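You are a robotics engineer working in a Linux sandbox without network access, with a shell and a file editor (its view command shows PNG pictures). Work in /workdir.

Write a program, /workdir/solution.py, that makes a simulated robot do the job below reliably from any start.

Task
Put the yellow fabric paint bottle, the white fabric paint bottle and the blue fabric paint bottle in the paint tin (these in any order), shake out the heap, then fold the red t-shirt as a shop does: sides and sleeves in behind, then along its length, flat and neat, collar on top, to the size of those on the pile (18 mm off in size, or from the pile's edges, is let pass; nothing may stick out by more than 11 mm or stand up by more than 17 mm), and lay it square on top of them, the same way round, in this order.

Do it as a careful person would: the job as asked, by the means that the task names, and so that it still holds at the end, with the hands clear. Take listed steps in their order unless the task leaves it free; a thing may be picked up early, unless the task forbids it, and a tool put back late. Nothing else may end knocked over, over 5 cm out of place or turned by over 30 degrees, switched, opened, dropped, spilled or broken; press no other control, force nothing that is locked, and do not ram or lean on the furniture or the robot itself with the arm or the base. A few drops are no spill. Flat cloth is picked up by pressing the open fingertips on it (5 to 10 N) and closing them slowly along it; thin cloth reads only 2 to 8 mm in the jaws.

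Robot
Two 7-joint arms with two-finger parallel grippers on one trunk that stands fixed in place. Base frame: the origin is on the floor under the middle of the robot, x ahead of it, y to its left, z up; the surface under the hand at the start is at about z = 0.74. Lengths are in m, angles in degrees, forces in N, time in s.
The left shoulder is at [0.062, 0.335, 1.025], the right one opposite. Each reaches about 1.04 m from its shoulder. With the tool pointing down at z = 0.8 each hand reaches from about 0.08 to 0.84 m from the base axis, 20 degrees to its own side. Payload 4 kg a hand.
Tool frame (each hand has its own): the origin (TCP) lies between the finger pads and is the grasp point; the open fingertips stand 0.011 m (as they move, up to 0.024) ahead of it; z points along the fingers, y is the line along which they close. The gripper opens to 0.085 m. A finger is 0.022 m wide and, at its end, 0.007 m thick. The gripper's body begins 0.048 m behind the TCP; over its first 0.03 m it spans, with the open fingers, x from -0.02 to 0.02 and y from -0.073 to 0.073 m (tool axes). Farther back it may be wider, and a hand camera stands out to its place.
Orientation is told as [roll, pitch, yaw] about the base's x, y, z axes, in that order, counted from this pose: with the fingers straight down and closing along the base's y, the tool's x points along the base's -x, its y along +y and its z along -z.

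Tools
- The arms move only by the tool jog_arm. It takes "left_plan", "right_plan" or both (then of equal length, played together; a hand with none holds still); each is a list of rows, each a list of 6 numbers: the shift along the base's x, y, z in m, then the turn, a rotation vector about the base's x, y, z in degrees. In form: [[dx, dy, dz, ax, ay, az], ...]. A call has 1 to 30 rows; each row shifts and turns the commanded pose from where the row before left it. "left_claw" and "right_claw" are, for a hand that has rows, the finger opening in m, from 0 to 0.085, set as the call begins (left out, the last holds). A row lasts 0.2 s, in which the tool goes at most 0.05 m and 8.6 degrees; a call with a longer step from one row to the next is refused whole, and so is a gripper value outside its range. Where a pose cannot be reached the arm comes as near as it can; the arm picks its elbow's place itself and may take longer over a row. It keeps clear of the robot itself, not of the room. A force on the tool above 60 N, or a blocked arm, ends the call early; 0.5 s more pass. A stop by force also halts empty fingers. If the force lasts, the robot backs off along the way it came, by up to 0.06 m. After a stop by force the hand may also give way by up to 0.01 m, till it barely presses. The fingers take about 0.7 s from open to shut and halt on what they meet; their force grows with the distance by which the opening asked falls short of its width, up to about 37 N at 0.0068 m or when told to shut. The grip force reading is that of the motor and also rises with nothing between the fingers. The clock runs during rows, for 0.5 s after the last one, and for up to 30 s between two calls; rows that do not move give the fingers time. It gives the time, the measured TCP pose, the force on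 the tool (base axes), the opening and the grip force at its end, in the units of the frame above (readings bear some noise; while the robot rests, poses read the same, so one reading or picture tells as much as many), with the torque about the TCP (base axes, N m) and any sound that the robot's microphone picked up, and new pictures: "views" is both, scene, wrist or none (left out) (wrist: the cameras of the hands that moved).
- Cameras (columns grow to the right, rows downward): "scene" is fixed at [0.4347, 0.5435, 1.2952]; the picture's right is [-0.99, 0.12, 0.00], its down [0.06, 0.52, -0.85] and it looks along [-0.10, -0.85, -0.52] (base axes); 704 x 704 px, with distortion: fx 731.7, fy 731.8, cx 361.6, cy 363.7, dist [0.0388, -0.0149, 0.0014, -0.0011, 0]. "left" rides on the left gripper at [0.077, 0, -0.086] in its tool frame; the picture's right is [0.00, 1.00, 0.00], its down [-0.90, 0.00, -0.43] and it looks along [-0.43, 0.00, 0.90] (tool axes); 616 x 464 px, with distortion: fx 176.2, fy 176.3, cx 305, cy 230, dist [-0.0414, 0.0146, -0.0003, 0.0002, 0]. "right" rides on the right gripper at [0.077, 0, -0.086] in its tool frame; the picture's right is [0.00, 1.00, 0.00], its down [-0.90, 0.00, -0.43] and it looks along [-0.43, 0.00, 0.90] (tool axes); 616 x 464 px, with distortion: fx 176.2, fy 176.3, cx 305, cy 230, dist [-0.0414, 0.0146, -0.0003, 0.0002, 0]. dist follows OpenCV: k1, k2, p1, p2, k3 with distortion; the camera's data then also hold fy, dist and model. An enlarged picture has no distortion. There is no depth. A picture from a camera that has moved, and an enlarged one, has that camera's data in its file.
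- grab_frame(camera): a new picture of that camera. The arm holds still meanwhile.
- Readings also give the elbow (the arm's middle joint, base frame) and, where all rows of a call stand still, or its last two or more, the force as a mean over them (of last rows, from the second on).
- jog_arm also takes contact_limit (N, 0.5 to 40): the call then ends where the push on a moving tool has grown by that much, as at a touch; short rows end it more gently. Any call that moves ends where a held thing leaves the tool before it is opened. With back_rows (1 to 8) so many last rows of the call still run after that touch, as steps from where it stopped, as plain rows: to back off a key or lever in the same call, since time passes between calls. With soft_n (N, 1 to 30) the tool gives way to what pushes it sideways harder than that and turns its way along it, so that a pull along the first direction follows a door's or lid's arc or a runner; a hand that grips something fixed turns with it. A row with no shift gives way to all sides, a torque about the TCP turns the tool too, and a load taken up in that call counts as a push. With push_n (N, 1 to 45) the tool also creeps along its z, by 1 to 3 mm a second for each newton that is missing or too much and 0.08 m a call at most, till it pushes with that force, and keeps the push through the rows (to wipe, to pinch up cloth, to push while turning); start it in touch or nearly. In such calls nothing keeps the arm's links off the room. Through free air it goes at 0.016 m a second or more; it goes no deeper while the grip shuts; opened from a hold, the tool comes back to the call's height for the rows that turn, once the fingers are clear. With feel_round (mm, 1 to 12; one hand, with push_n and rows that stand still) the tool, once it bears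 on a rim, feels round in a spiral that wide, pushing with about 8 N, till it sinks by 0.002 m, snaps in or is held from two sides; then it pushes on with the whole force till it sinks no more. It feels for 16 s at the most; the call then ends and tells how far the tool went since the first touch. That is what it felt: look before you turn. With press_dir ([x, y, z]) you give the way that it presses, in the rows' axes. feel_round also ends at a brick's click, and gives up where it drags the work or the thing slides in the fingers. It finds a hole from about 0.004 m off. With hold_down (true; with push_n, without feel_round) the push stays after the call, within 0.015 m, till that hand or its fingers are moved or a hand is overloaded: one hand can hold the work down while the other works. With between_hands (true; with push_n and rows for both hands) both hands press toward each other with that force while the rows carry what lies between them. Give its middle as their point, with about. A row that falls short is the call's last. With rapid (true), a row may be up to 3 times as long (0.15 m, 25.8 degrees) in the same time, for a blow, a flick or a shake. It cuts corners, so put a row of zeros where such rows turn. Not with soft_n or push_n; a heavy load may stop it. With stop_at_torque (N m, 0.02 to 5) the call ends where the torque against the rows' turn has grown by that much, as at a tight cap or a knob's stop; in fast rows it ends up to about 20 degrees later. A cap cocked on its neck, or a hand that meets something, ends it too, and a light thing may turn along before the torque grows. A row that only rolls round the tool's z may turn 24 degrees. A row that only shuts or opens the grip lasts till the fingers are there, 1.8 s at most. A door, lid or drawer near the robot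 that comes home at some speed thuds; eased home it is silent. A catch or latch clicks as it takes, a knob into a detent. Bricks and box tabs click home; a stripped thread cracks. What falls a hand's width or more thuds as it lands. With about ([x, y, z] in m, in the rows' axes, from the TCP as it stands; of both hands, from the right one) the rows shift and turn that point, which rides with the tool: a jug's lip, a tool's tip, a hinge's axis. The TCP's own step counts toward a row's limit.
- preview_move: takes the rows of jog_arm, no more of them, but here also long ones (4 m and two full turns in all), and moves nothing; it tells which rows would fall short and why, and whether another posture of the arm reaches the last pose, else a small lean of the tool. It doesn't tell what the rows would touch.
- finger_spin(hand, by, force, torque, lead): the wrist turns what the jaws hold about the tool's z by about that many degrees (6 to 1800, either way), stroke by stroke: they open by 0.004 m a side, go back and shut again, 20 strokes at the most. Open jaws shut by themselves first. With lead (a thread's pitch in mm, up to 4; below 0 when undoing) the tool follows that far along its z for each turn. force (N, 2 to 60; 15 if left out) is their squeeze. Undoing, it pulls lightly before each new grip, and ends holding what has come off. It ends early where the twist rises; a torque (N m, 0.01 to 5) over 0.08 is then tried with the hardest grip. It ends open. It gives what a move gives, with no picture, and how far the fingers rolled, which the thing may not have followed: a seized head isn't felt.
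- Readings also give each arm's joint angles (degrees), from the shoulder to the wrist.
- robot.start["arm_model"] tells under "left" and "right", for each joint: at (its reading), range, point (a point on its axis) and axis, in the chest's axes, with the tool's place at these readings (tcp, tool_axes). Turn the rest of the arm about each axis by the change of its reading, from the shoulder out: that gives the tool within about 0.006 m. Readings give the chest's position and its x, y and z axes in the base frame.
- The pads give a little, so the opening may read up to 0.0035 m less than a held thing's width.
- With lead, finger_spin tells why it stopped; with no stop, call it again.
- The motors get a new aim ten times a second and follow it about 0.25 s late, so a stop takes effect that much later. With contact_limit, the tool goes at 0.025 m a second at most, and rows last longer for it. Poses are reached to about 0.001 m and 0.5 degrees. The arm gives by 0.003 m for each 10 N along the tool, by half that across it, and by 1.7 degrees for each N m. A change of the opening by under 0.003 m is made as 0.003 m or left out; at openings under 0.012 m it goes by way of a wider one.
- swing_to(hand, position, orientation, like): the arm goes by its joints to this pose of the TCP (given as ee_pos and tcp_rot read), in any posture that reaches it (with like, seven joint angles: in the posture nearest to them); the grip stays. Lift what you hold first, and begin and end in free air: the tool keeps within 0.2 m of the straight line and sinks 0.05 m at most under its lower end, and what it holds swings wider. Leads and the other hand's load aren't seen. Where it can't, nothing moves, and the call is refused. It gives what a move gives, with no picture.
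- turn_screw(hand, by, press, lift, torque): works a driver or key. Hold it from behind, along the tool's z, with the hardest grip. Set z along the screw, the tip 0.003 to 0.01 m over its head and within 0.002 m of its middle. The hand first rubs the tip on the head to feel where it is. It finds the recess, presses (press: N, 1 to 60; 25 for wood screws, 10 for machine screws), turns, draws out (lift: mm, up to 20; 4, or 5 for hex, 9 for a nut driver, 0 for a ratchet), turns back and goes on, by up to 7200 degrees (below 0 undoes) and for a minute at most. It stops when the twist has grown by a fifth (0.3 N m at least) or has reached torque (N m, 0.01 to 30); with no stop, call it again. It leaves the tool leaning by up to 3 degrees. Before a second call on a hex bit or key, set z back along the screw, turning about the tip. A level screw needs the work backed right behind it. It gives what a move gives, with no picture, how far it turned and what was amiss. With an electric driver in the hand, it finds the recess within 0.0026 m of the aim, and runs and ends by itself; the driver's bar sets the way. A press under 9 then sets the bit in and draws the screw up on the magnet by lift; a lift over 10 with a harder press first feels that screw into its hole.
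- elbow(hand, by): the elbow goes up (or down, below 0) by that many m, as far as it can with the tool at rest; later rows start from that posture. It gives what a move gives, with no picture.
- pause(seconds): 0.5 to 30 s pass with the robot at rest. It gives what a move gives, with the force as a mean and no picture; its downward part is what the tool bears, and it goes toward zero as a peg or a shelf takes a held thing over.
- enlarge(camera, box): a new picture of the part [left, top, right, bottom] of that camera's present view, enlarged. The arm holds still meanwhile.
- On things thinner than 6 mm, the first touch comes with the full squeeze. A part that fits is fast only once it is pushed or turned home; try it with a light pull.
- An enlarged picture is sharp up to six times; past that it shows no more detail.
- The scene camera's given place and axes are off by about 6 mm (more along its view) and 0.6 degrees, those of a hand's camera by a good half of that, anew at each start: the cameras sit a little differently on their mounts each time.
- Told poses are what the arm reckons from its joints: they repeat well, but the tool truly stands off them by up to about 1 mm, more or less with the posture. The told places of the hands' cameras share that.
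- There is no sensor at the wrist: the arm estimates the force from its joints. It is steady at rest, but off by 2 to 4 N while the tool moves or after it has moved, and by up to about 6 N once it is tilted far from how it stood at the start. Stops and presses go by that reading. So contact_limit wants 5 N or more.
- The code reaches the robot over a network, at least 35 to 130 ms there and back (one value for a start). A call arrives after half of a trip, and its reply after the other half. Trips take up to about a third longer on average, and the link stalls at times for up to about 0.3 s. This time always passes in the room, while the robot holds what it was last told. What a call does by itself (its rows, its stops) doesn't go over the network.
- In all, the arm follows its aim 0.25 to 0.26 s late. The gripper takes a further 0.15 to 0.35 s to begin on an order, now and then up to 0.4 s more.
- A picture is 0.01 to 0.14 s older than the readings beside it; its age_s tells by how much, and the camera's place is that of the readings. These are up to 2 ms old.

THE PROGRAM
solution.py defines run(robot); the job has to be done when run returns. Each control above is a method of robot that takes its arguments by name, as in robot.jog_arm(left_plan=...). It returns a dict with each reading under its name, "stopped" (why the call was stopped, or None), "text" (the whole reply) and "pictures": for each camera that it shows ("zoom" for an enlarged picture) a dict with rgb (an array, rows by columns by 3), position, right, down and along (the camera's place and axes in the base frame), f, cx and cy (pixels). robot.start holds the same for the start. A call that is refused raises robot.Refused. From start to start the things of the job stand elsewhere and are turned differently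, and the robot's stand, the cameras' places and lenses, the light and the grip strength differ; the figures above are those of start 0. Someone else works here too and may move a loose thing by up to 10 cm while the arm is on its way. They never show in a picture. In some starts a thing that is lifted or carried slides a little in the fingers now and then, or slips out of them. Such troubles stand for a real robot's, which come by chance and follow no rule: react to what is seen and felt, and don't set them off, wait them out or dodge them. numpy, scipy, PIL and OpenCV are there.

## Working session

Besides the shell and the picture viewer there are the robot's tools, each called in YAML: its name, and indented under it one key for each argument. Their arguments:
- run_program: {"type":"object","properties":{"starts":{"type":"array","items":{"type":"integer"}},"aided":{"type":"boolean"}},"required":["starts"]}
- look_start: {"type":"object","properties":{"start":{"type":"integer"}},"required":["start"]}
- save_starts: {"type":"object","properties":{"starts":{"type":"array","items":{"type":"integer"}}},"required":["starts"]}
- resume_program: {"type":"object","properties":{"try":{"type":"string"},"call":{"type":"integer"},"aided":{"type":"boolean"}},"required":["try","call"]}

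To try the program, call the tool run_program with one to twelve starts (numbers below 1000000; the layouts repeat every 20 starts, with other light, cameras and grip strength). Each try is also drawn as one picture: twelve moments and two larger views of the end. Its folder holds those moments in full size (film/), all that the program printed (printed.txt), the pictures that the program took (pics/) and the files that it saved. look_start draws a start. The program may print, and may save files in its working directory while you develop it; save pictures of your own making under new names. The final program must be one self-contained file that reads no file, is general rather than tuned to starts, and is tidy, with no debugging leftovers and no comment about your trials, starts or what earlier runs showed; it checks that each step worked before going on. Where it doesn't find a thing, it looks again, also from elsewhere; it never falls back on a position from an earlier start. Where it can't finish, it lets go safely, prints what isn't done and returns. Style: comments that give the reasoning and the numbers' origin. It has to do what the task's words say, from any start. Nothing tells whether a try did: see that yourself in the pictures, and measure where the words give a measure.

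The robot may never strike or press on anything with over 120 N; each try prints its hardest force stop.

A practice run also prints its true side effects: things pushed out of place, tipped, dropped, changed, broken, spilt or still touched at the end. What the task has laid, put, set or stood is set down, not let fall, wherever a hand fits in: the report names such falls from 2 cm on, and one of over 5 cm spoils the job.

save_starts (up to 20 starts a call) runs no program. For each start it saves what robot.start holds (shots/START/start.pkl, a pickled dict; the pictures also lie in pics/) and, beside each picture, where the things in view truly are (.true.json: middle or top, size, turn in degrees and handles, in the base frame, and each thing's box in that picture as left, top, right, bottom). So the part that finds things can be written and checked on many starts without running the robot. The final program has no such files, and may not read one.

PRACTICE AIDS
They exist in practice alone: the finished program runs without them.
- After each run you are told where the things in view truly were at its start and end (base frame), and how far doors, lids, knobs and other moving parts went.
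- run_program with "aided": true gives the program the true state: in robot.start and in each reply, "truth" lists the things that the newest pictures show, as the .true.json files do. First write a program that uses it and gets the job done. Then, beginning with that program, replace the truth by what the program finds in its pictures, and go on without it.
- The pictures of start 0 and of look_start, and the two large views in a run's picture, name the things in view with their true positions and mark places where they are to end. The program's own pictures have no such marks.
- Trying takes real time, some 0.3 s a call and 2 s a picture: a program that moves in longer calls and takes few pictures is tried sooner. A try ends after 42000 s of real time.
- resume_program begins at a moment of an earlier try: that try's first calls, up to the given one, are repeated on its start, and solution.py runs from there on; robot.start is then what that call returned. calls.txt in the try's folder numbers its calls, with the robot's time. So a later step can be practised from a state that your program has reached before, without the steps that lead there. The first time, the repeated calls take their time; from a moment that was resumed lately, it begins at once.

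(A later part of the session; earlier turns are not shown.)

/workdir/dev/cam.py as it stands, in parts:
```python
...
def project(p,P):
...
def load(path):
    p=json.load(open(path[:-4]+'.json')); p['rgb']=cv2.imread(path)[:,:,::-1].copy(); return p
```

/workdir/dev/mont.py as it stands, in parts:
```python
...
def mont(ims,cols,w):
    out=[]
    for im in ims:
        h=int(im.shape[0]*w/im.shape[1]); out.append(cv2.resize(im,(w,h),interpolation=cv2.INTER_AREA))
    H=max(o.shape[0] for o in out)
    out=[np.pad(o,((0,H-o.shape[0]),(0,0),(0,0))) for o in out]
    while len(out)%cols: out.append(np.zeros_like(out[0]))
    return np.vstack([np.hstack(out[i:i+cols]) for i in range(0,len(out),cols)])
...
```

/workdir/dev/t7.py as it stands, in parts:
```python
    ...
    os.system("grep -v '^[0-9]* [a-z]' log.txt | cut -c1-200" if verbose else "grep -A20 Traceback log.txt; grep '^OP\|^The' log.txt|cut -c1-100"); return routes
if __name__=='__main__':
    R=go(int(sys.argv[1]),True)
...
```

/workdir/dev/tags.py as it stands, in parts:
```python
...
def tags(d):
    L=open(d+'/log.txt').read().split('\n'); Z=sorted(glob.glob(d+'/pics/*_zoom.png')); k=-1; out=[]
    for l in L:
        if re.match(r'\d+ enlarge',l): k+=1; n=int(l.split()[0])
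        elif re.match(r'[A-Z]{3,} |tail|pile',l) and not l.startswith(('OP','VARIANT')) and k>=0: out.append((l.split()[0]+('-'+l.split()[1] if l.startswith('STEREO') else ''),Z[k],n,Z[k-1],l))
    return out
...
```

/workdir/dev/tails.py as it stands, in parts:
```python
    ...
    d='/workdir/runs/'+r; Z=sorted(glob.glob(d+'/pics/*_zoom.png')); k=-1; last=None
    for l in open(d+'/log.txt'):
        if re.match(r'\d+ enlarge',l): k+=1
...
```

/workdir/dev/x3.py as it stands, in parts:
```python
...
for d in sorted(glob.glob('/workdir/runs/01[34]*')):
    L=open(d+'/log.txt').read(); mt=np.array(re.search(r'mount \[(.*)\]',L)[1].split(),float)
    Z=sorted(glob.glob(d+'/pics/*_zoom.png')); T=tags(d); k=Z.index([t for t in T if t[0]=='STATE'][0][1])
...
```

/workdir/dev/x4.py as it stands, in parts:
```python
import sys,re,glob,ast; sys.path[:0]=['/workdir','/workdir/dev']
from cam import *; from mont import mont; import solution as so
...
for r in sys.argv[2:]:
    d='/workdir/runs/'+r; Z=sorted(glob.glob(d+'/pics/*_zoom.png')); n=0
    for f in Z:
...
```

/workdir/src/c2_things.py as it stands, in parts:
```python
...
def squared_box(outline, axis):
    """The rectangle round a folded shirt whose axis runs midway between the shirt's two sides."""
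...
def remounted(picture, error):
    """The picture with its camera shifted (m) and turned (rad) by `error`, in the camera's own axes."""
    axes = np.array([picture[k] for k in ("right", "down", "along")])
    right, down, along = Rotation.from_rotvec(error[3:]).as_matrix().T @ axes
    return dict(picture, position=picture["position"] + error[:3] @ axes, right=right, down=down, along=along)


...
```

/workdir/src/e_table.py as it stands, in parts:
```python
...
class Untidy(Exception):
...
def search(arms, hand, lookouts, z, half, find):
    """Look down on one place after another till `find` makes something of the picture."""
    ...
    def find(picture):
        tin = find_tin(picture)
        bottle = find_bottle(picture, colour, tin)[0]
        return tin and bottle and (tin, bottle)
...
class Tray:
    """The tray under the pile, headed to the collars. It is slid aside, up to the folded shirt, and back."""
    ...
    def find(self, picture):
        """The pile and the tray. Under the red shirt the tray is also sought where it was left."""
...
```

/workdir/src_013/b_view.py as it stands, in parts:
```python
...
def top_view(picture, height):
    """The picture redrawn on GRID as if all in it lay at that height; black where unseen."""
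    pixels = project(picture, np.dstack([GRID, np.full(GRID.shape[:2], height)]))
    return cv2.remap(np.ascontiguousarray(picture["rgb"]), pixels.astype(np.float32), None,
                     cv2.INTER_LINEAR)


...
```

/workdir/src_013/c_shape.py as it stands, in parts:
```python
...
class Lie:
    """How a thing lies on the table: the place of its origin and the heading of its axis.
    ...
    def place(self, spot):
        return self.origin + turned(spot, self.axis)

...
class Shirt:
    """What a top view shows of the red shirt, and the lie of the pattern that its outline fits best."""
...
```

```bash
cd /workdir; cat > dev/x5.py <<'EOF'
import sys,re,glob,ast; sys.path[:0]=['/workdir','/workdir/dev']
from cam import *; from mont import mont; from tags import tags; import solution as so
def aligned(p,lie,z,h=0.15,W=600):
    v,u=np.meshgrid(np.linspace(h,-h,W),np.linspace(h,-h,W),indexing='ij'); P=lie.place(np.stack([v,u],-1))
    uv=project(p,np.dstack([P,np.full(v.shape,z)])).astype(np.float32); im=cv2.remap(np.ascontiguousarray(p['rgb'][:,:,::-1]),uv[...,0],uv[...,1],cv2.INTER_CUBIC)
    im=np.clip(im*(120/np.median(im))**.8,0,255).astype(np.uint8); k=W/2/h
    cv2.rectangle(im,(int(W/2-.1075*k),int(W/2-.122*k)),(int(W/2+.1075*k),int(W/2+.122*k)),(255,255,0),1); return im
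if __name__=='__main__':
    ims=[]; W=int(sys.argv[2])
    for r in sys.argv[3:]:
        d='/workdir/runs/'+r; L=open(d+'/log.txt').read(); mt=np.array(re.search(r'mount \[(.*)\]',L)[1].split(),float); T=tags(d); pile=None; done=False; row=[]
        for t in T:
            p=so.remounted(load(t[1]),mt)
            if t[0]=='pile' and not done: pp=p; pile=so.Tray(None).find(p)[0]
            if t[0]=='PACKET' and not row:
                b=so.squared_box(so.Shirt(so.top_view(p,0.757)).outline,15)[0]; row=[aligned(p,so.Lie(b.origin,b.axis+180),0.757,W=W)]
            if t[0]=='LAID' and not done:
                done=True; row=[aligned(pp,pile,0.782,W=W)]+row+[aligned(p,pile,0.803,W=W)]
        if len(row)==3: cv2.putText(row[0],r,(5,15),0,.5,(0,255,255),1); ims+=row
    cv2.imwrite(sys.argv[1],mont(ims,3 if W>400 else 6,W),[1,88])
EOF
python3 dev/x5.py v/a.jpg 560 014_start49 014_start53 013_start22; python3 - <<'EOF'
import json,glob
for f in glob.glob('/workdir/shots/9/pics/*true.json')+glob.glob('/workdir/shots/9/*true.json'):
    for t in json.load(open(f)) if isinstance(json.load(open(f)),list) else json.load(open(f)).get('things',[]):
        if 'shirt' in t['name']: print(f[-25:],t)
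EOF
```

```text
/pics/000_scene.true.json {'name': 'red t-shirt', 'centre': [0.484, -0.34, 0.775], 'corners': [[0.376, -0.272, 0.744], [0.456, -0.44, 0.746], [0.581, -0.405, 0.75], [0.522, -0.255, 0.75]], 'top_z': 0.868, 'own_corners': [[0.404, -0.335, 0.742], [0.479, -0.317, 0.741], [0.501, -0.438, 0.741], [0.423, -0.267, 0.743]], 'lies_open': 0.17, 'neck': [0.575, -0.393, 0.741], 'box': [91, 295, 243, 432]}
/pics/000_scene.true.json {'name': 'folded green t-shirt', 'centre': [0.423, -0.644, 0.777], 'size': [0.215, 0.244, 0.021], 'yaw': -100.0, 'tilt': 0, 'foot_top_z': [0.767, 0.787], 'box': [90, 193, 184, 279]}
/pics/000_scene.true.json {'name': 'folded blue t-shirt', 'centre': [0.43, -0.651, 0.756], 'size': [0.215, 0.244, 0.021], 'yaw': -102.0, 'tilt': 0, 'foot_top_z': [0.744, 0.768], 'box': [91, 264, 187, 291]}
/pics/000_scene.true.json {'name': 'shirt tray', 'centre': [0.427, -0.644, 0.747], 'size': [0.27, 0.31, 0.015], 'yaw': -101.0, 'tilt': 0, 'foot_top_z': [0.74, 0.755], 'box': [60, 208, 191, 313]}
/pics/000_right.true.json {'name': 'red t-shirt', 'centre': [0.484, -0.34, 0.775], 'corners': [[0.376, -0.272, 0.744], [0.456, -0.44, 0.746], [0.581, -0.405, 0.75], [0.522, -0.255, 0.75]], 'top_z': 0.868, 'own_corners': [[0.404, -0.335, 0.742], [0.479, -0.317, 0.741], [0.501, -0.438, 0.741], [0.423, -0.267, 0.743]], 'lies_open': 0.17, 'neck': [0.575, -0.393, 0.741], 'box': [250, 96, 360, 218]}
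/pics/000_right.true.json {'name': 'folded green t-shirt', 'centre': [0.423, -0.644, 0.777], 'size': [0.215, 0.244, 0.021], 'yaw': -100.0, 'tilt': 0, 'foot_top_z': [0.767, 0.787], 'box': [-16, -8, 195, 205]}
/pics/000_right.true.json {'name': 'folded blue t-shirt', 'centre': [0.43, -0.651, 0.756], 'size': [0.215, 0.244, 0.021], 'yaw': -102.0, 'tilt': 0, 'foot_top_z': [0.744, 0.768], 'box': [124, 63, 202, 204]}
/pics/000_right.true.json {'name': 'shirt tray', 'centre': [0.427, -0.644, 0.747], 'size': [0.27, 0.31, 0.015], 'yaw': -101.0, 'tilt': 0, 'foot_top_z': [0.74, 0.755], 'box': [-48, -54, 219, 225]}
9/pics/000_left.true.json {'name': 'red t-shirt', 'centre': [0.484, -0.34, 0.775], 'corners': [[0.376, -0.272, 0.744], [0.456, -0.44, 0.746], [0.581, -0.405, 0.75], [0.522, -0.255, 0.75]], 'top_z': 0.868, 'own_corners': [[0.404, -0.335, 0.742], [0.479, -0.317, 0.741], [0.501, -0.438, 0.741], [0.423, -0.267, 0.743]], 'lies_open': 0.17, 'neck': [0.575, -0.393, 0.741], 'box': [39, 147, 168, 243]}
9/pics/000_left.true.json {'name': 'folded green t-shirt', 'centre': [0.423, -0.644, 0.777], 'size': [0.215, 0.244, 0.021], 'yaw': -100.0, 'tilt': 0, 'foot_top_z': [0.767, 0.787], 'box': [-37, 147, 27, 232]}
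9/pics/000_left.true.json {'name': 'folded blue t-shirt', 'centre': [0.43, -0.651, 0.756], 'size': [0.215, 0.244, 0.021], 'yaw': -102.0, 'tilt': 0, 'foot_top_z': [0.744, 0.768], 'box': [-40, 120, 42, 230]}
9/pics/000_left.true.json {'name': 'shirt tray', 'centre': [0.427, -0.644, 0.747], 'size': [0.27, 0.31, 0.015], 'yaw': -101.0, 'tilt': 0, 'foot_top_z': [0.74, 0.755], 'box': [-45, 90, 73, 247]}
```

View /workdir/v/a.jpg

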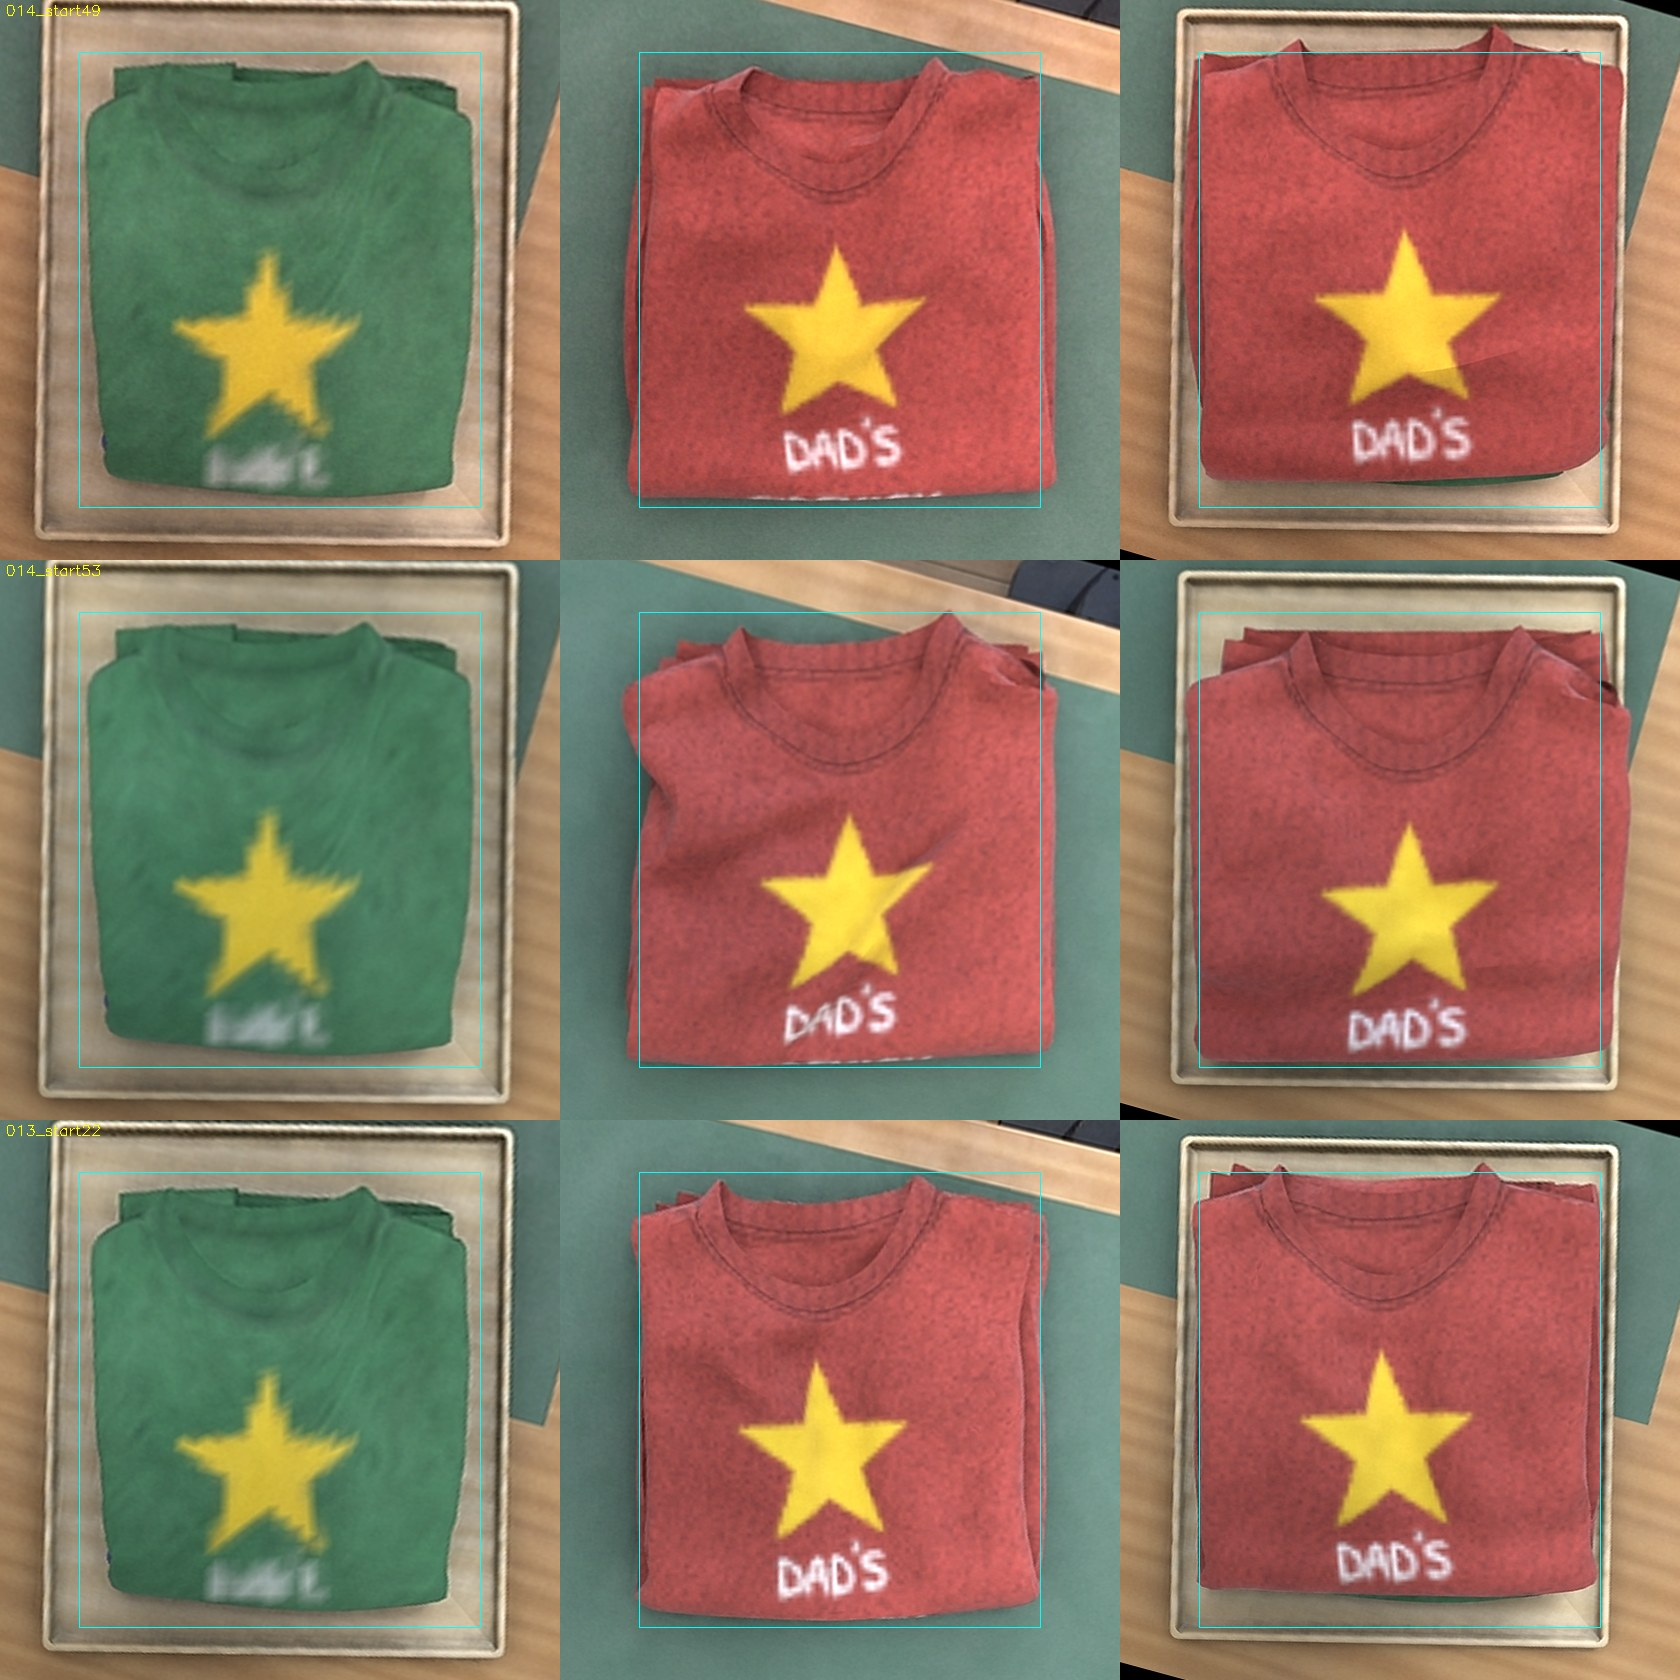

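```bash
cd /workdir; ls; wc -l src/* dev/dbg.py dev/w7.py; cat mk.sh; cat dev/w7.py; cat src/a_head.py src/b_view.py
```

```text
dev
mk.sh
pics
runs
shots
solution.py
src
src_013
start0
v
   33 src/a_head.py
  118 src/b_view.py
  162 src/c2_things.py
  133 src/c_shape.py
  158 src/d_move.py
  241 src/e_table.py
  257 src/f_cloth.py
  311 src/g_fold.py
   45 dev/dbg.py
    6 dev/w7.py
 1464 total
#!/bin/bash
cd /workdir; cat src/a_head.py src/b_view.py src/c_shape.py src/c2_things.py src/d_move.py src/e_table.py src/f_cloth.py src/g_fold.py dev/dbg.py "$@" > solution.py
VARIANTS={41:dict(lenient=1,order=1),
 42:dict(lenient=1,order=1,cw=0.04,ci=0.008,ramp=0.13),
 49:dict(lenient=1,order=-1,takeoff=1),
 56:dict(lenient=1,order=1,ramp=0.16),
 50:dict(lenient=1,order=-1,cw=0.04,ci=0.008),
 53:dict(lenient=1,order=1,short=0.008)}
from contextlib import suppress

import cv2
import numpy as np
from scipy.ndimage import map_coordinates
from scipy.optimize import least_squares
from scipy.spatial.transform import Rotation, Slerp

TABLE = 0.74
BOTH = ("left", "right")


def unit(v):
    return np.asarray(v, float) / max(np.linalg.norm(v), 1e-9)


def heading(v):
    return float(np.degrees(np.arctan2(v[1], v[0])))


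def way(angle):
    return np.array([np.cos(np.radians(angle)), np.sin(np.radians(angle))])


def turned(v, angle):
    c, s = way(angle)
    return np.asarray(v, float) @ np.array([[c, s], [-s, c]])


def wrapped(angle, period=360.0):
    return (angle + period / 2) % period - period / 2


# ---------------------------------------------------------------- pictures

CELL = 0.002
ORIGIN = np.array([0.16, -1.02])
GRID = ORIGIN + CELL * np.stack(np.meshgrid(np.arange(440), np.arange(640), indexing="ij"), -1)


def on_table(places):
    """The table's near edge is at x = 0.225 and its left edge at y = 0.235."""
    return (places[..., 0] > 0.235) & (places[..., 1] < 0.22)


def project(picture, points):
    """Pixels of base-frame points; far outside the picture for points behind the lens."""
    rel = np.asarray(points, float) - picture["position"]
    depth = rel @ picture["along"]
    x, y = (rel @ picture[k] / np.maximum(depth, 1e-3) for k in ("right", "down"))
    r2 = x * x + y * y
    if picture.get("dist") is not None and len(picture["dist"]):
        k1, k2, p1, p2, k3 = picture["dist"]
        gain = 1 + k1 * r2 + k2 * r2 ** 2 + k3 * r2 ** 3
        x, y = (x * gain + 2 * p1 * x * y + p2 * (r2 + 2 * x * x),
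                y * gain + p1 * (r2 + 2 * y * y) + 2 * p2 * x * y)
    pixels = np.stack([picture["cx"] + picture["f"] * x,
                       picture["cy"] + (picture.get("fy") or picture["f"]) * y], -1)
    pixels[(depth < 1e-3) | (r2 > 6)] = -1e4
    return pixels


def top_view(picture, height):
    """The picture redrawn on GRID as if all in it lay at that height; black where unseen."""
    pixels = project(picture, np.dstack([GRID, np.full(GRID.shape[:2], height)]))
    return cv2.remap(np.ascontiguousarray(picture["rgb"]), pixels.astype(np.float32), None,
                     cv2.INTER_LINEAR)


def channels(rgb):
    return np.moveaxis(cv2.GaussianBlur(rgb.astype(np.float32), (3, 3), 0), -1, 0)


def is_red(rgb):
    """Red cloth has green about as low as blue; in wood, green lies midway to red."""
    r, g, b = channels(rgb)
    return (r > 1.45 * g + 4) & (g - b < 0.22 * (r - b)) & (r > 1.3 * b)


def is_print(rgb):
    """The star and the lettering: far more green than the red cloth has."""
    r, g, _ = channels(rgb)
    return g > 0.62 * r


def is_yellow(rgb):
    r, g, b = channels(rgb)
    return (g > 1.9 * b + 3) & (g > 0.7 * r)


def is_blue(rgb):
    r, g, b = channels(rgb)
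    return (b > 1.7 * r + 3) & (b > 1.25 * g)


def is_grey(rgb):
    """Blue is about 1.05 of green in the tin and the white bottle, 0.86 in the pale board."""
    r, g, b = channels(rgb)
    return (b > 0.96 * g) & (b > 0.9 * r) & (r > 0.8 * g) & (g > 8)


def is_green(rgb):
    """Red and blue add up to 1.4 times green in the pile's top shirt, 1.7 times in the mat."""
    r, g, b = channels(rgb)
    return (r + b < 1.56 * g) & (r < 0.85 * g)


def is_mat(rgb):
    r, g, b = channels(rgb)
    return (r < g) & (b < 1.03 * g) & on_table(GRID) & ~grown(opened(is_green(rgb), 4), 4)


def morphed(mask, operation, cells):
    return cv2.morphologyEx(mask.astype(np.uint8), operation, np.ones((2 * cells + 1, 2 * cells + 1))) > 0


def grown(mask, cells):
    return morphed(mask, cv2.MORPH_DILATE, cells)


def opened(mask, cells):
    return morphed(mask, cv2.MORPH_OPEN, cells)


def closed(mask, cells):
    return morphed(mask, cv2.MORPH_CLOSE, cells)


def largest_patch(mask):
    """The largest connected patch of a mask with its holes filled, and its outline in metres."""
    outlines = cv2.findContours(mask.astype(np.uint8), cv2.RETR_EXTERNAL, cv2.CHAIN_APPROX_NONE)[0]
    patch = np.zeros(mask.shape, np.uint8)
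    if not outlines:
        return patch > 0, np.zeros((0, 2))
    outline = max(outlines, key=cv2.contourArea)
    cv2.drawContours(patch, [outline], -1, 1, -1)
    return patch > 0, ORIGIN + CELL * outline[:, 0, ::-1]


def sample(field, points, origin=ORIGIN):
    cells = (np.asarray(points) - origin) / CELL
    return map_coordinates(field, np.moveaxis(cells, -1, 0).reshape(2, -1), order=1,
                           mode="nearest").reshape(cells.shape[:-1])


def signed_distance(mask):
    """Metres to the mask's edge, negative inside."""
    inside, outside = (cv2.distanceTransform(m.astype(np.uint8), cv2.DIST_L2, 5) for m in (mask, ~mask))
    return CELL * np.where(mask, 0.5 - inside, outside - 0.5)
```

```bash
cd /workdir; cat src/c_shape.py src/c2_things.py
```

```text
# ---------------------------------------------------------------- the shirt's shape

# The shirt's pattern as it lies flat: (up from the hem, sideways from the middle).
HALF_PATTERN = [(0, 0), (0, 0.172), (0.272, 0.175), (0.26, 0.215), (0.35, 0.275), (0.425, 0.155),
                (0.465, 0.066), (0.472, 0.056), (0.459, 0.03), (0.455, 0)]
PATTERN = np.array(HALF_PATTERN + [(v, -u) for v, u in HALF_PATTERN[-2:0:-1]])
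HEM, CUFF = PATTERN[1], PATTERN[4]


def pattern_edge():
    """Points every 6 mm round the pattern, and the outward normals there."""
    points, normals = [], []
    for a, b in zip(PATTERN, np.roll(PATTERN, -1, 0)):
        count = max(1, round(np.linalg.norm(b - a) / 0.006))
        points += [a + (b - a) * (k + 0.5) / count for k in range(count)]
        normals += [turned(unit(b - a), 90)] * count
    return np.array(points), np.array(normals)


EDGE, OUTWARDS = pattern_edge()
BOTTOM, SIDES, YOKE = EDGE[:, 0] == 0, (EDGE[:, 0] > 0) & (EDGE[:, 0] < 0.22), EDGE[:, 0] > 0.425
# Any crease looks like the straight hem or side, so those count half as much as the top edge.
EDGE_WEIGHT = np.where(EDGE[:, 0] > 0.25, 1.0, 0.5)
EDGE_WEIGHT /= EDGE_WEIGHT.sum()
COVER = 12.0


class Lie:
    """How a thing lies on the table: the place of its origin and the heading of its axis.

    The shirt's origin is the middle of its hem, and its axis runs from there to the collar.
    """

    def __init__(self, origin, axis):
        self.origin, self.axis = np.array(origin, float), wrapped(axis)

    def place(self, spot):
        return self.origin + turned(spot, self.axis)

    def spot(self, place):
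        return turned(np.asarray(place) - self.origin, -self.axis)


class Shirt:
    """What a top view shows of the red shirt, and the lie of the pattern that its outline fits best."""

    def __init__(self, view):
        self.view = view
        self.mask, self.outline = largest_patch(opened(closed(is_red(view), 1), 1))
        self.points, self.field = GRID[self.mask], signed_distance(self.mask)
        self.area, self.lie = len(self.points) * CELL ** 2, None

    def fitting(self, lie, slack=0.008):
        """For each edge point of the pattern: is there cloth just inside it and none just outside?"""
        return ((sample(self.field, lie.place(EDGE - slack * OUTWARDS)) < 0)
                & (sample(self.field, lie.place(EDGE + slack * OUTWARDS)) > 0))

    def refined(self, lie):
        for slack in (0.014, 0.008):
            edge = EDGE[self.fitting(lie, slack)]
            if len(edge) > 10:
                x = least_squares(lambda x: sample(self.field, Lie(x[:2], x[2]).place(edge)), [*lie.origin, lie.axis],
                                  x_scale=[0.01, 0.01, 2], diff_step=1e-4, loss="cauchy", f_scale=0.004, max_nfev=20).x
                lie = Lie(x[:2], x[2])
        return lie

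    def guesses(self):
        """The best place of the pattern for each heading, by correlation on a 6 mm grid."""
        coarse = np.pad(cv2.GaussianBlur(self.mask.astype(np.float32), (0, 0), 3)[::3, ::3], 30)
        rims = np.r_[EDGE - 0.012 * OUTWARDS, EDGE + 0.012 * OUTWARDS]
        found = []
        for axis in range(-180, 180, 4):
            def cells(spots):
                return np.round(turned(spots - [0.24, 0], axis) / (3 * CELL) + 55).astype(np.int32)
            kernel = np.zeros((111, 111), np.float32)
            cv2.fillPoly(kernel, [cells(PATTERN)[:, ::-1]], COVER * (3 * CELL) ** 2)
            np.add.at(kernel, tuple(cells(rims).T), np.r_[EDGE_WEIGHT, -EDGE_WEIGHT])
            _, score, _, (column, row) = cv2.minMaxLoc(cv2.filter2D(coarse, -1, kernel, borderType=cv2.BORDER_CONSTANT))
            found.append((score, Lie(ORIGIN + 3 * CELL * (np.array([row, column]) - 30) - 0.24 * way(axis), axis)))
        peaks = [now for k, now in enumerate(found) if now[0] >= max(found[k - 1][0], found[(k + 1) % len(found)][0])]
        return [lie for _, lie in sorted(peaks, key=lambda pair: -pair[0])[:8]]

    def stray(self, lie):
        """The area of cloth that lies outside the pattern."""
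        inside = np.zeros(self.mask.shape, np.uint8)
        cv2.fillPoly(inside, [np.round((lie.place(EDGE + 0.004 * OUTWARDS) - ORIGIN) / CELL).astype(np.int32)[:, ::-1]], 1)
        return (self.mask & (inside == 0)).sum() * CELL ** 2

    def match(self, guesses=None):
        def score(lie):
            return (EDGE_WEIGHT @ np.mean([self.fitting(lie, slack) for slack in (0.006, 0.012, 0.024)], 0)
                    - COVER * self.stray(lie))
        guesses = guesses or self.guesses()
        self.lie = max(guesses + [self.refined(lie) for lie in guesses], key=score)
        return self

    def shows(self, part, slack=0.008):
        """The share of a part of the pattern's edge that lies where it should."""
        return self.fitting(self.lie, slack)[part].mean()

    def tip(self, near, direction, radius, depth):
        """The middle of the cloth within `depth` of its farthest point that way, round about `near`."""
        distance = np.linalg.norm(self.points - near, axis=1)
        about = self.points[distance <= max(radius, distance.min())]
        farthest = about[(about @ direction).argmax()]
        return self.points[np.linalg.norm(self.points - farthest, axis=1) < depth].mean(0)

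    def hem_corner(self, side):
        return self.tip(self.lie.place(HEM * [1, side]), turned([-1, side], self.lie.axis), 0.07, 0.004)

    def cuff(self, side):
        return self.tip(self.lie.place(CUFF * [1, side]), turned([0.3, side], self.lie.axis), 0.15, 0.035)

    def hem_is_free(self):
        """Both hem corners lie near their places, with a straight edge between them and sides behind."""
        corners = np.array([self.hem_corner(side) for side in (1, -1)])
        return (np.linalg.norm(self.lie.spot(corners) - HEM * [[1, 1], [1, -1]], axis=1).max() < 0.06
                and 0.26 < np.linalg.norm(corners[0] - corners[1]) < 0.37
                and abs(sample(self.field, np.linspace(*corners, 20))).max() < 0.025
                and self.shows(SIDES, 0.03) > 0.6)

    def yoke_is_free(self):
        return self.area > 0.075 and self.shows(YOKE, 0.012) > 0.5

    def shows_print(self):
        """Whether the print is on top: seen where the pattern has it, well inside the outline."""
        chest = (abs(self.lie.spot(GRID) - [0.29, 0]) < [0.09, 0.06]).all(-1) & (self.field < -0.015)
        return (is_print(self.view) & chest).sum() > 60

    def lies_flat(self):
        return (not self.shows_print() and min(self.shows(part, 0.014) for part in (BOTTOM, SIDES, YOKE)) > 0.85)


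# ---------------------------------------------------------------- the other things

TIN_SIZE, TIN_RIM = np.array([0.14, 0.09]), TABLE + 0.035
TRAY_SIZE, TRAY_RIM = np.array([0.31, 0.27]), TABLE + 0.015
PILE_SIZE, PILE_TOP = np.array([0.244, 0.215]), TABLE + 0.047
PACKET_TOP = 0.02                  # a folded shirt's thickness
BOTTLE_MIDDLE = TABLE + 0.05
MAT_SIDE = 0.4175
HUES = {"yellow": is_yellow, "blue": is_blue}
BOX_EDGE = np.array([p for s in np.linspace(-0.42, 0.42, 20) for side in (-0.5, 0.5) for p in ((s, side), (side, s))])


def convex_patch(places):
    patch = np.zeros(GRID.shape[:2], np.uint8)
    if len(places):
        cv2.fillConvexPoly(patch, cv2.convexHull(np.round((places - ORIGIN) / CELL).astype(np.int32)[:, ::-1]), 1)
    return patch > 0


def bounding_box(outline, axis=None):
    """The rectangle round an outline along that axis, or else along the tightest one's long side."""
    if axis is None:
        _, (first, second), angle = cv2.minAreaRect(outline.astype(np.float32))
        axis = angle + 90 * (second > first)
    low, high = (bound(turned(outline, -axis), 0) for bound in (np.min, np.max))
    return Lie(turned((low + high) / 2, axis), axis), high - low + CELL


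def sides(outline, lie, along):
    """How far left (first row) and right (second row) an outline reaches at places along a lie's axis."""
    spots = lie.spot(outline)
    return np.array([[bound(spots[abs(spots[:, 0] - v) < 0.006, 1], default=0) for v in along]
                     for bound in (max, min)])


def squared_box(outline, axis):
    """The rectangle round a folded shirt whose axis runs midway between the shirt's two sides."""
    for _ in range(3):
        box, size = bounding_box(outline, axis)
        along = np.linspace(-0.36, 0.36, 13) * size[0]
        axis += np.degrees(np.arctan(np.polyfit(along, sides(outline, box, along).mean(0), 1)[0]))
    return bounding_box(outline, axis)


def fitted_box(patch, size, guess):
    """A rectangle of known size fitted to a patch's edge; None if under half of it agrees."""
    edge, field = size * BOX_EDGE, signed_distance(patch)

    def misses(x):
        return sample(field, Lie(x[:2], x[2]).place(edge))
    x = [*guess.origin, guess.axis]
    for scale in (0.01, 0.003):
        x = least_squares(misses, x, x_scale=[0.01, 0.01, 4], loss="cauchy", f_scale=scale).x
    return Lie(x[:2], x[2]) if (abs(misses(x)) < 0.004).mean() > 0.5 else None


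def over_table(picture, height):
    """Where in a top view at that height the table lies behind, not the floor or the robot."""
    eye = np.array(picture["position"])
    return on_table(eye[:2] + (GRID - eye[:2]) * (eye[2] - TABLE) / (eye[2] - height))


def find_tin(picture):
    """The tin is the largest patch of bluish grey on the table."""
    patch, outline = largest_patch(opened(closed(is_grey(top_view(picture, TIN_RIM))
                                                 & over_table(picture, TIN_RIM), 1), 1))
    if patch.sum() * CELL ** 2 < 0.6 * TIN_SIZE.prod():
        return None
    return fitted_box(patch, TIN_SIZE, bounding_box(outline)[0])


def white_parts(picture, view, height, tin):
    """Outside the tin, whatever is grey; inside it, what is brighter than its floor round about."""
    light = cv2.GaussianBlur(view[..., 2].astype(np.float32), (0, 0), 1.5)
    labels = closed(grown(is_yellow(view) | is_blue(view), 3), 8)
    grey = is_grey(view) & ~labels & (light > np.median(light[(light > 0) & on_table(GRID)]))
    if tin is None:
        return [grey]
    corners = tin.place(TIN_SIZE / 2 * [[1, 1], [1, -1], [-1, -1], [-1, 1]])
    eye = np.array(picture["position"])
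    hidden = grown(convex_patch(np.concatenate([eye[:2] + (corners - eye[:2]) * (eye[2] - height) / (eye[2] - z)
                                                for z in (TABLE, TIN_RIM)])), 1)
    floor = cv2.morphologyEx(light, cv2.MORPH_OPEN, np.ones((19, 19)))
    return [grey & ~hidden, grey & hidden & (light > 1.3 * floor) & (light > 0.6 * light[grey].max(initial=0))]


def find_bottle(picture, colour, tin, height=BOTTLE_MIDDLE):
    """A bottle's image at that height: its middle, its heading to the nozzle, and its length."""
    view = top_view(picture, height)
    free = over_table(picture, height) & (GRID[..., 1] > -0.45) & ~largest_patch(closed(is_red(view), 7))[0]
    if colour == "white":
        masks = white_parts(picture, view, height, tin)
    else:
        masks = [closed(opened(HUES[colour](view) & free, 1), 7)]       # bridging the 22 mm label
    for mask in masks:
        body = largest_patch(opened(closed(mask & free, 1), 3))[0]
        if 0.0003 < body.sum() * CELL ** 2 < 0.004:
            whole = convex_patch(GRID[opened(mask, 1) & free & grown(body, 12)])
            box, size = bounding_box(largest_patch(whole)[1])
            nozzle_ahead = box.spot(GRID[whole].mean(0))[0] < 0
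            return Lie(GRID[body].mean(0), box.axis + 180 * (not nozzle_ahead)), size[0]
    return None, 0


def find_pile(picture, is_cloth, height):
    """The top shirt's middle and its heading to the collar, which is the end away from its star."""
    view = top_view(picture, height)
    outline = largest_patch(opened(closed(is_cloth(view), 1), 2))[1]
    patch = convex_patch(outline)
    star = GRID[is_yellow(view) & patch]
    if len(star) < 50 or abs(patch.sum() * CELL ** 2 / PILE_SIZE.prod() - 0.95) > 0.25:
        return None
    return squared_box(outline, heading(GRID[patch].mean(0) - star.mean(0)))[0]


def find_tray(picture, guess):
    """The tray's rim is a pale line 4 mm wide: the rectangle near `guess` that is darker on both sides."""
    light = np.log(channels(top_view(picture, TRAY_RIM))[2] + 5)
    best = np.array([*guess.origin, guess.axis])
    for step, count in (([0.002, 0.002, 0.8], 8), ([0.0007, 0.0007, 0.25], 3)):
        tries = best + step * np.mgrid[(slice(-count, count + 1),) * 3].reshape(3, -1).T
        inner, rim, outer = (sample(light, [Lie(x[:2], x[2]).place((TRAY_SIZE + more) * BOX_EDGE) for x in tries])
                             for more in (-0.014, -0.005, 0.004))
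        contrast = np.clip(rim - np.maximum(inner, outer), 0, 0.4).mean(1)
        best = tries[contrast.argmax()]
    return Lie(best[:2], best[2]) if contrast.max() > 0.08 else None


def remounted(picture, error):
    """The picture with its camera shifted (m) and turned (rad) by `error`, in the camera's own axes."""
    axes = np.array([picture[k] for k in ("right", "down", "along")])
    right, down, along = Rotation.from_rotvec(error[3:]).as_matrix().T @ axes
    return dict(picture, position=picture["position"] + error[:3] @ axes, right=right, down=down, along=along)


def mount_error(pictures):
    """How a hand's camera sits on its mount: the error that makes the mat the same square in all views."""
    edges = []
    for picture in pictures:
        view = top_view(picture, TABLE)
        outline = largest_patch(opened(is_mat(view), 3))[1]
        pixels = project(picture, np.c_[outline, np.full(len(outline), TABLE)])[::3]
        edges.append(np.c_[(pixels - [picture["cx"], picture["cy"]]) / picture["f"], np.ones(len(pixels))])
    box = bounding_box(outline)[0]
    spread = np.repeat([0.0035, np.radians(0.35)], 3)               # the cameras' stated tolerance

    def misses(x):
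        mat, off = Lie(x[6:8], x[8]), [x[:6] / spread * 0.003]
        for picture, edge in zip(pictures, edges):
            eye = remounted(picture, x[:6])
            rays = edge @ [eye["right"], eye["down"], eye["along"]]
            places = eye["position"][:2] + rays[:, :2] * (TABLE - eye["position"][2]) / rays[:, 2:]
            off.append(abs(mat.spot(places)).max(1) - MAT_SIDE / 2)
        return np.concatenate(off)
    x = np.r_[np.zeros(6), box.origin, box.axis]
    limit = np.r_[3 * spread, np.full(3, np.inf)]
    for scale in (0.004, 0.001):
        x = least_squares(misses, x, bounds=(-limit, limit), x_scale=[*spread, 0.003, 0.003, 0.5],
                          loss="cauchy", f_scale=scale).x
    return x[:6] if (abs(misses(x)) < 0.002).mean() > 0.6 else np.zeros(6)
```

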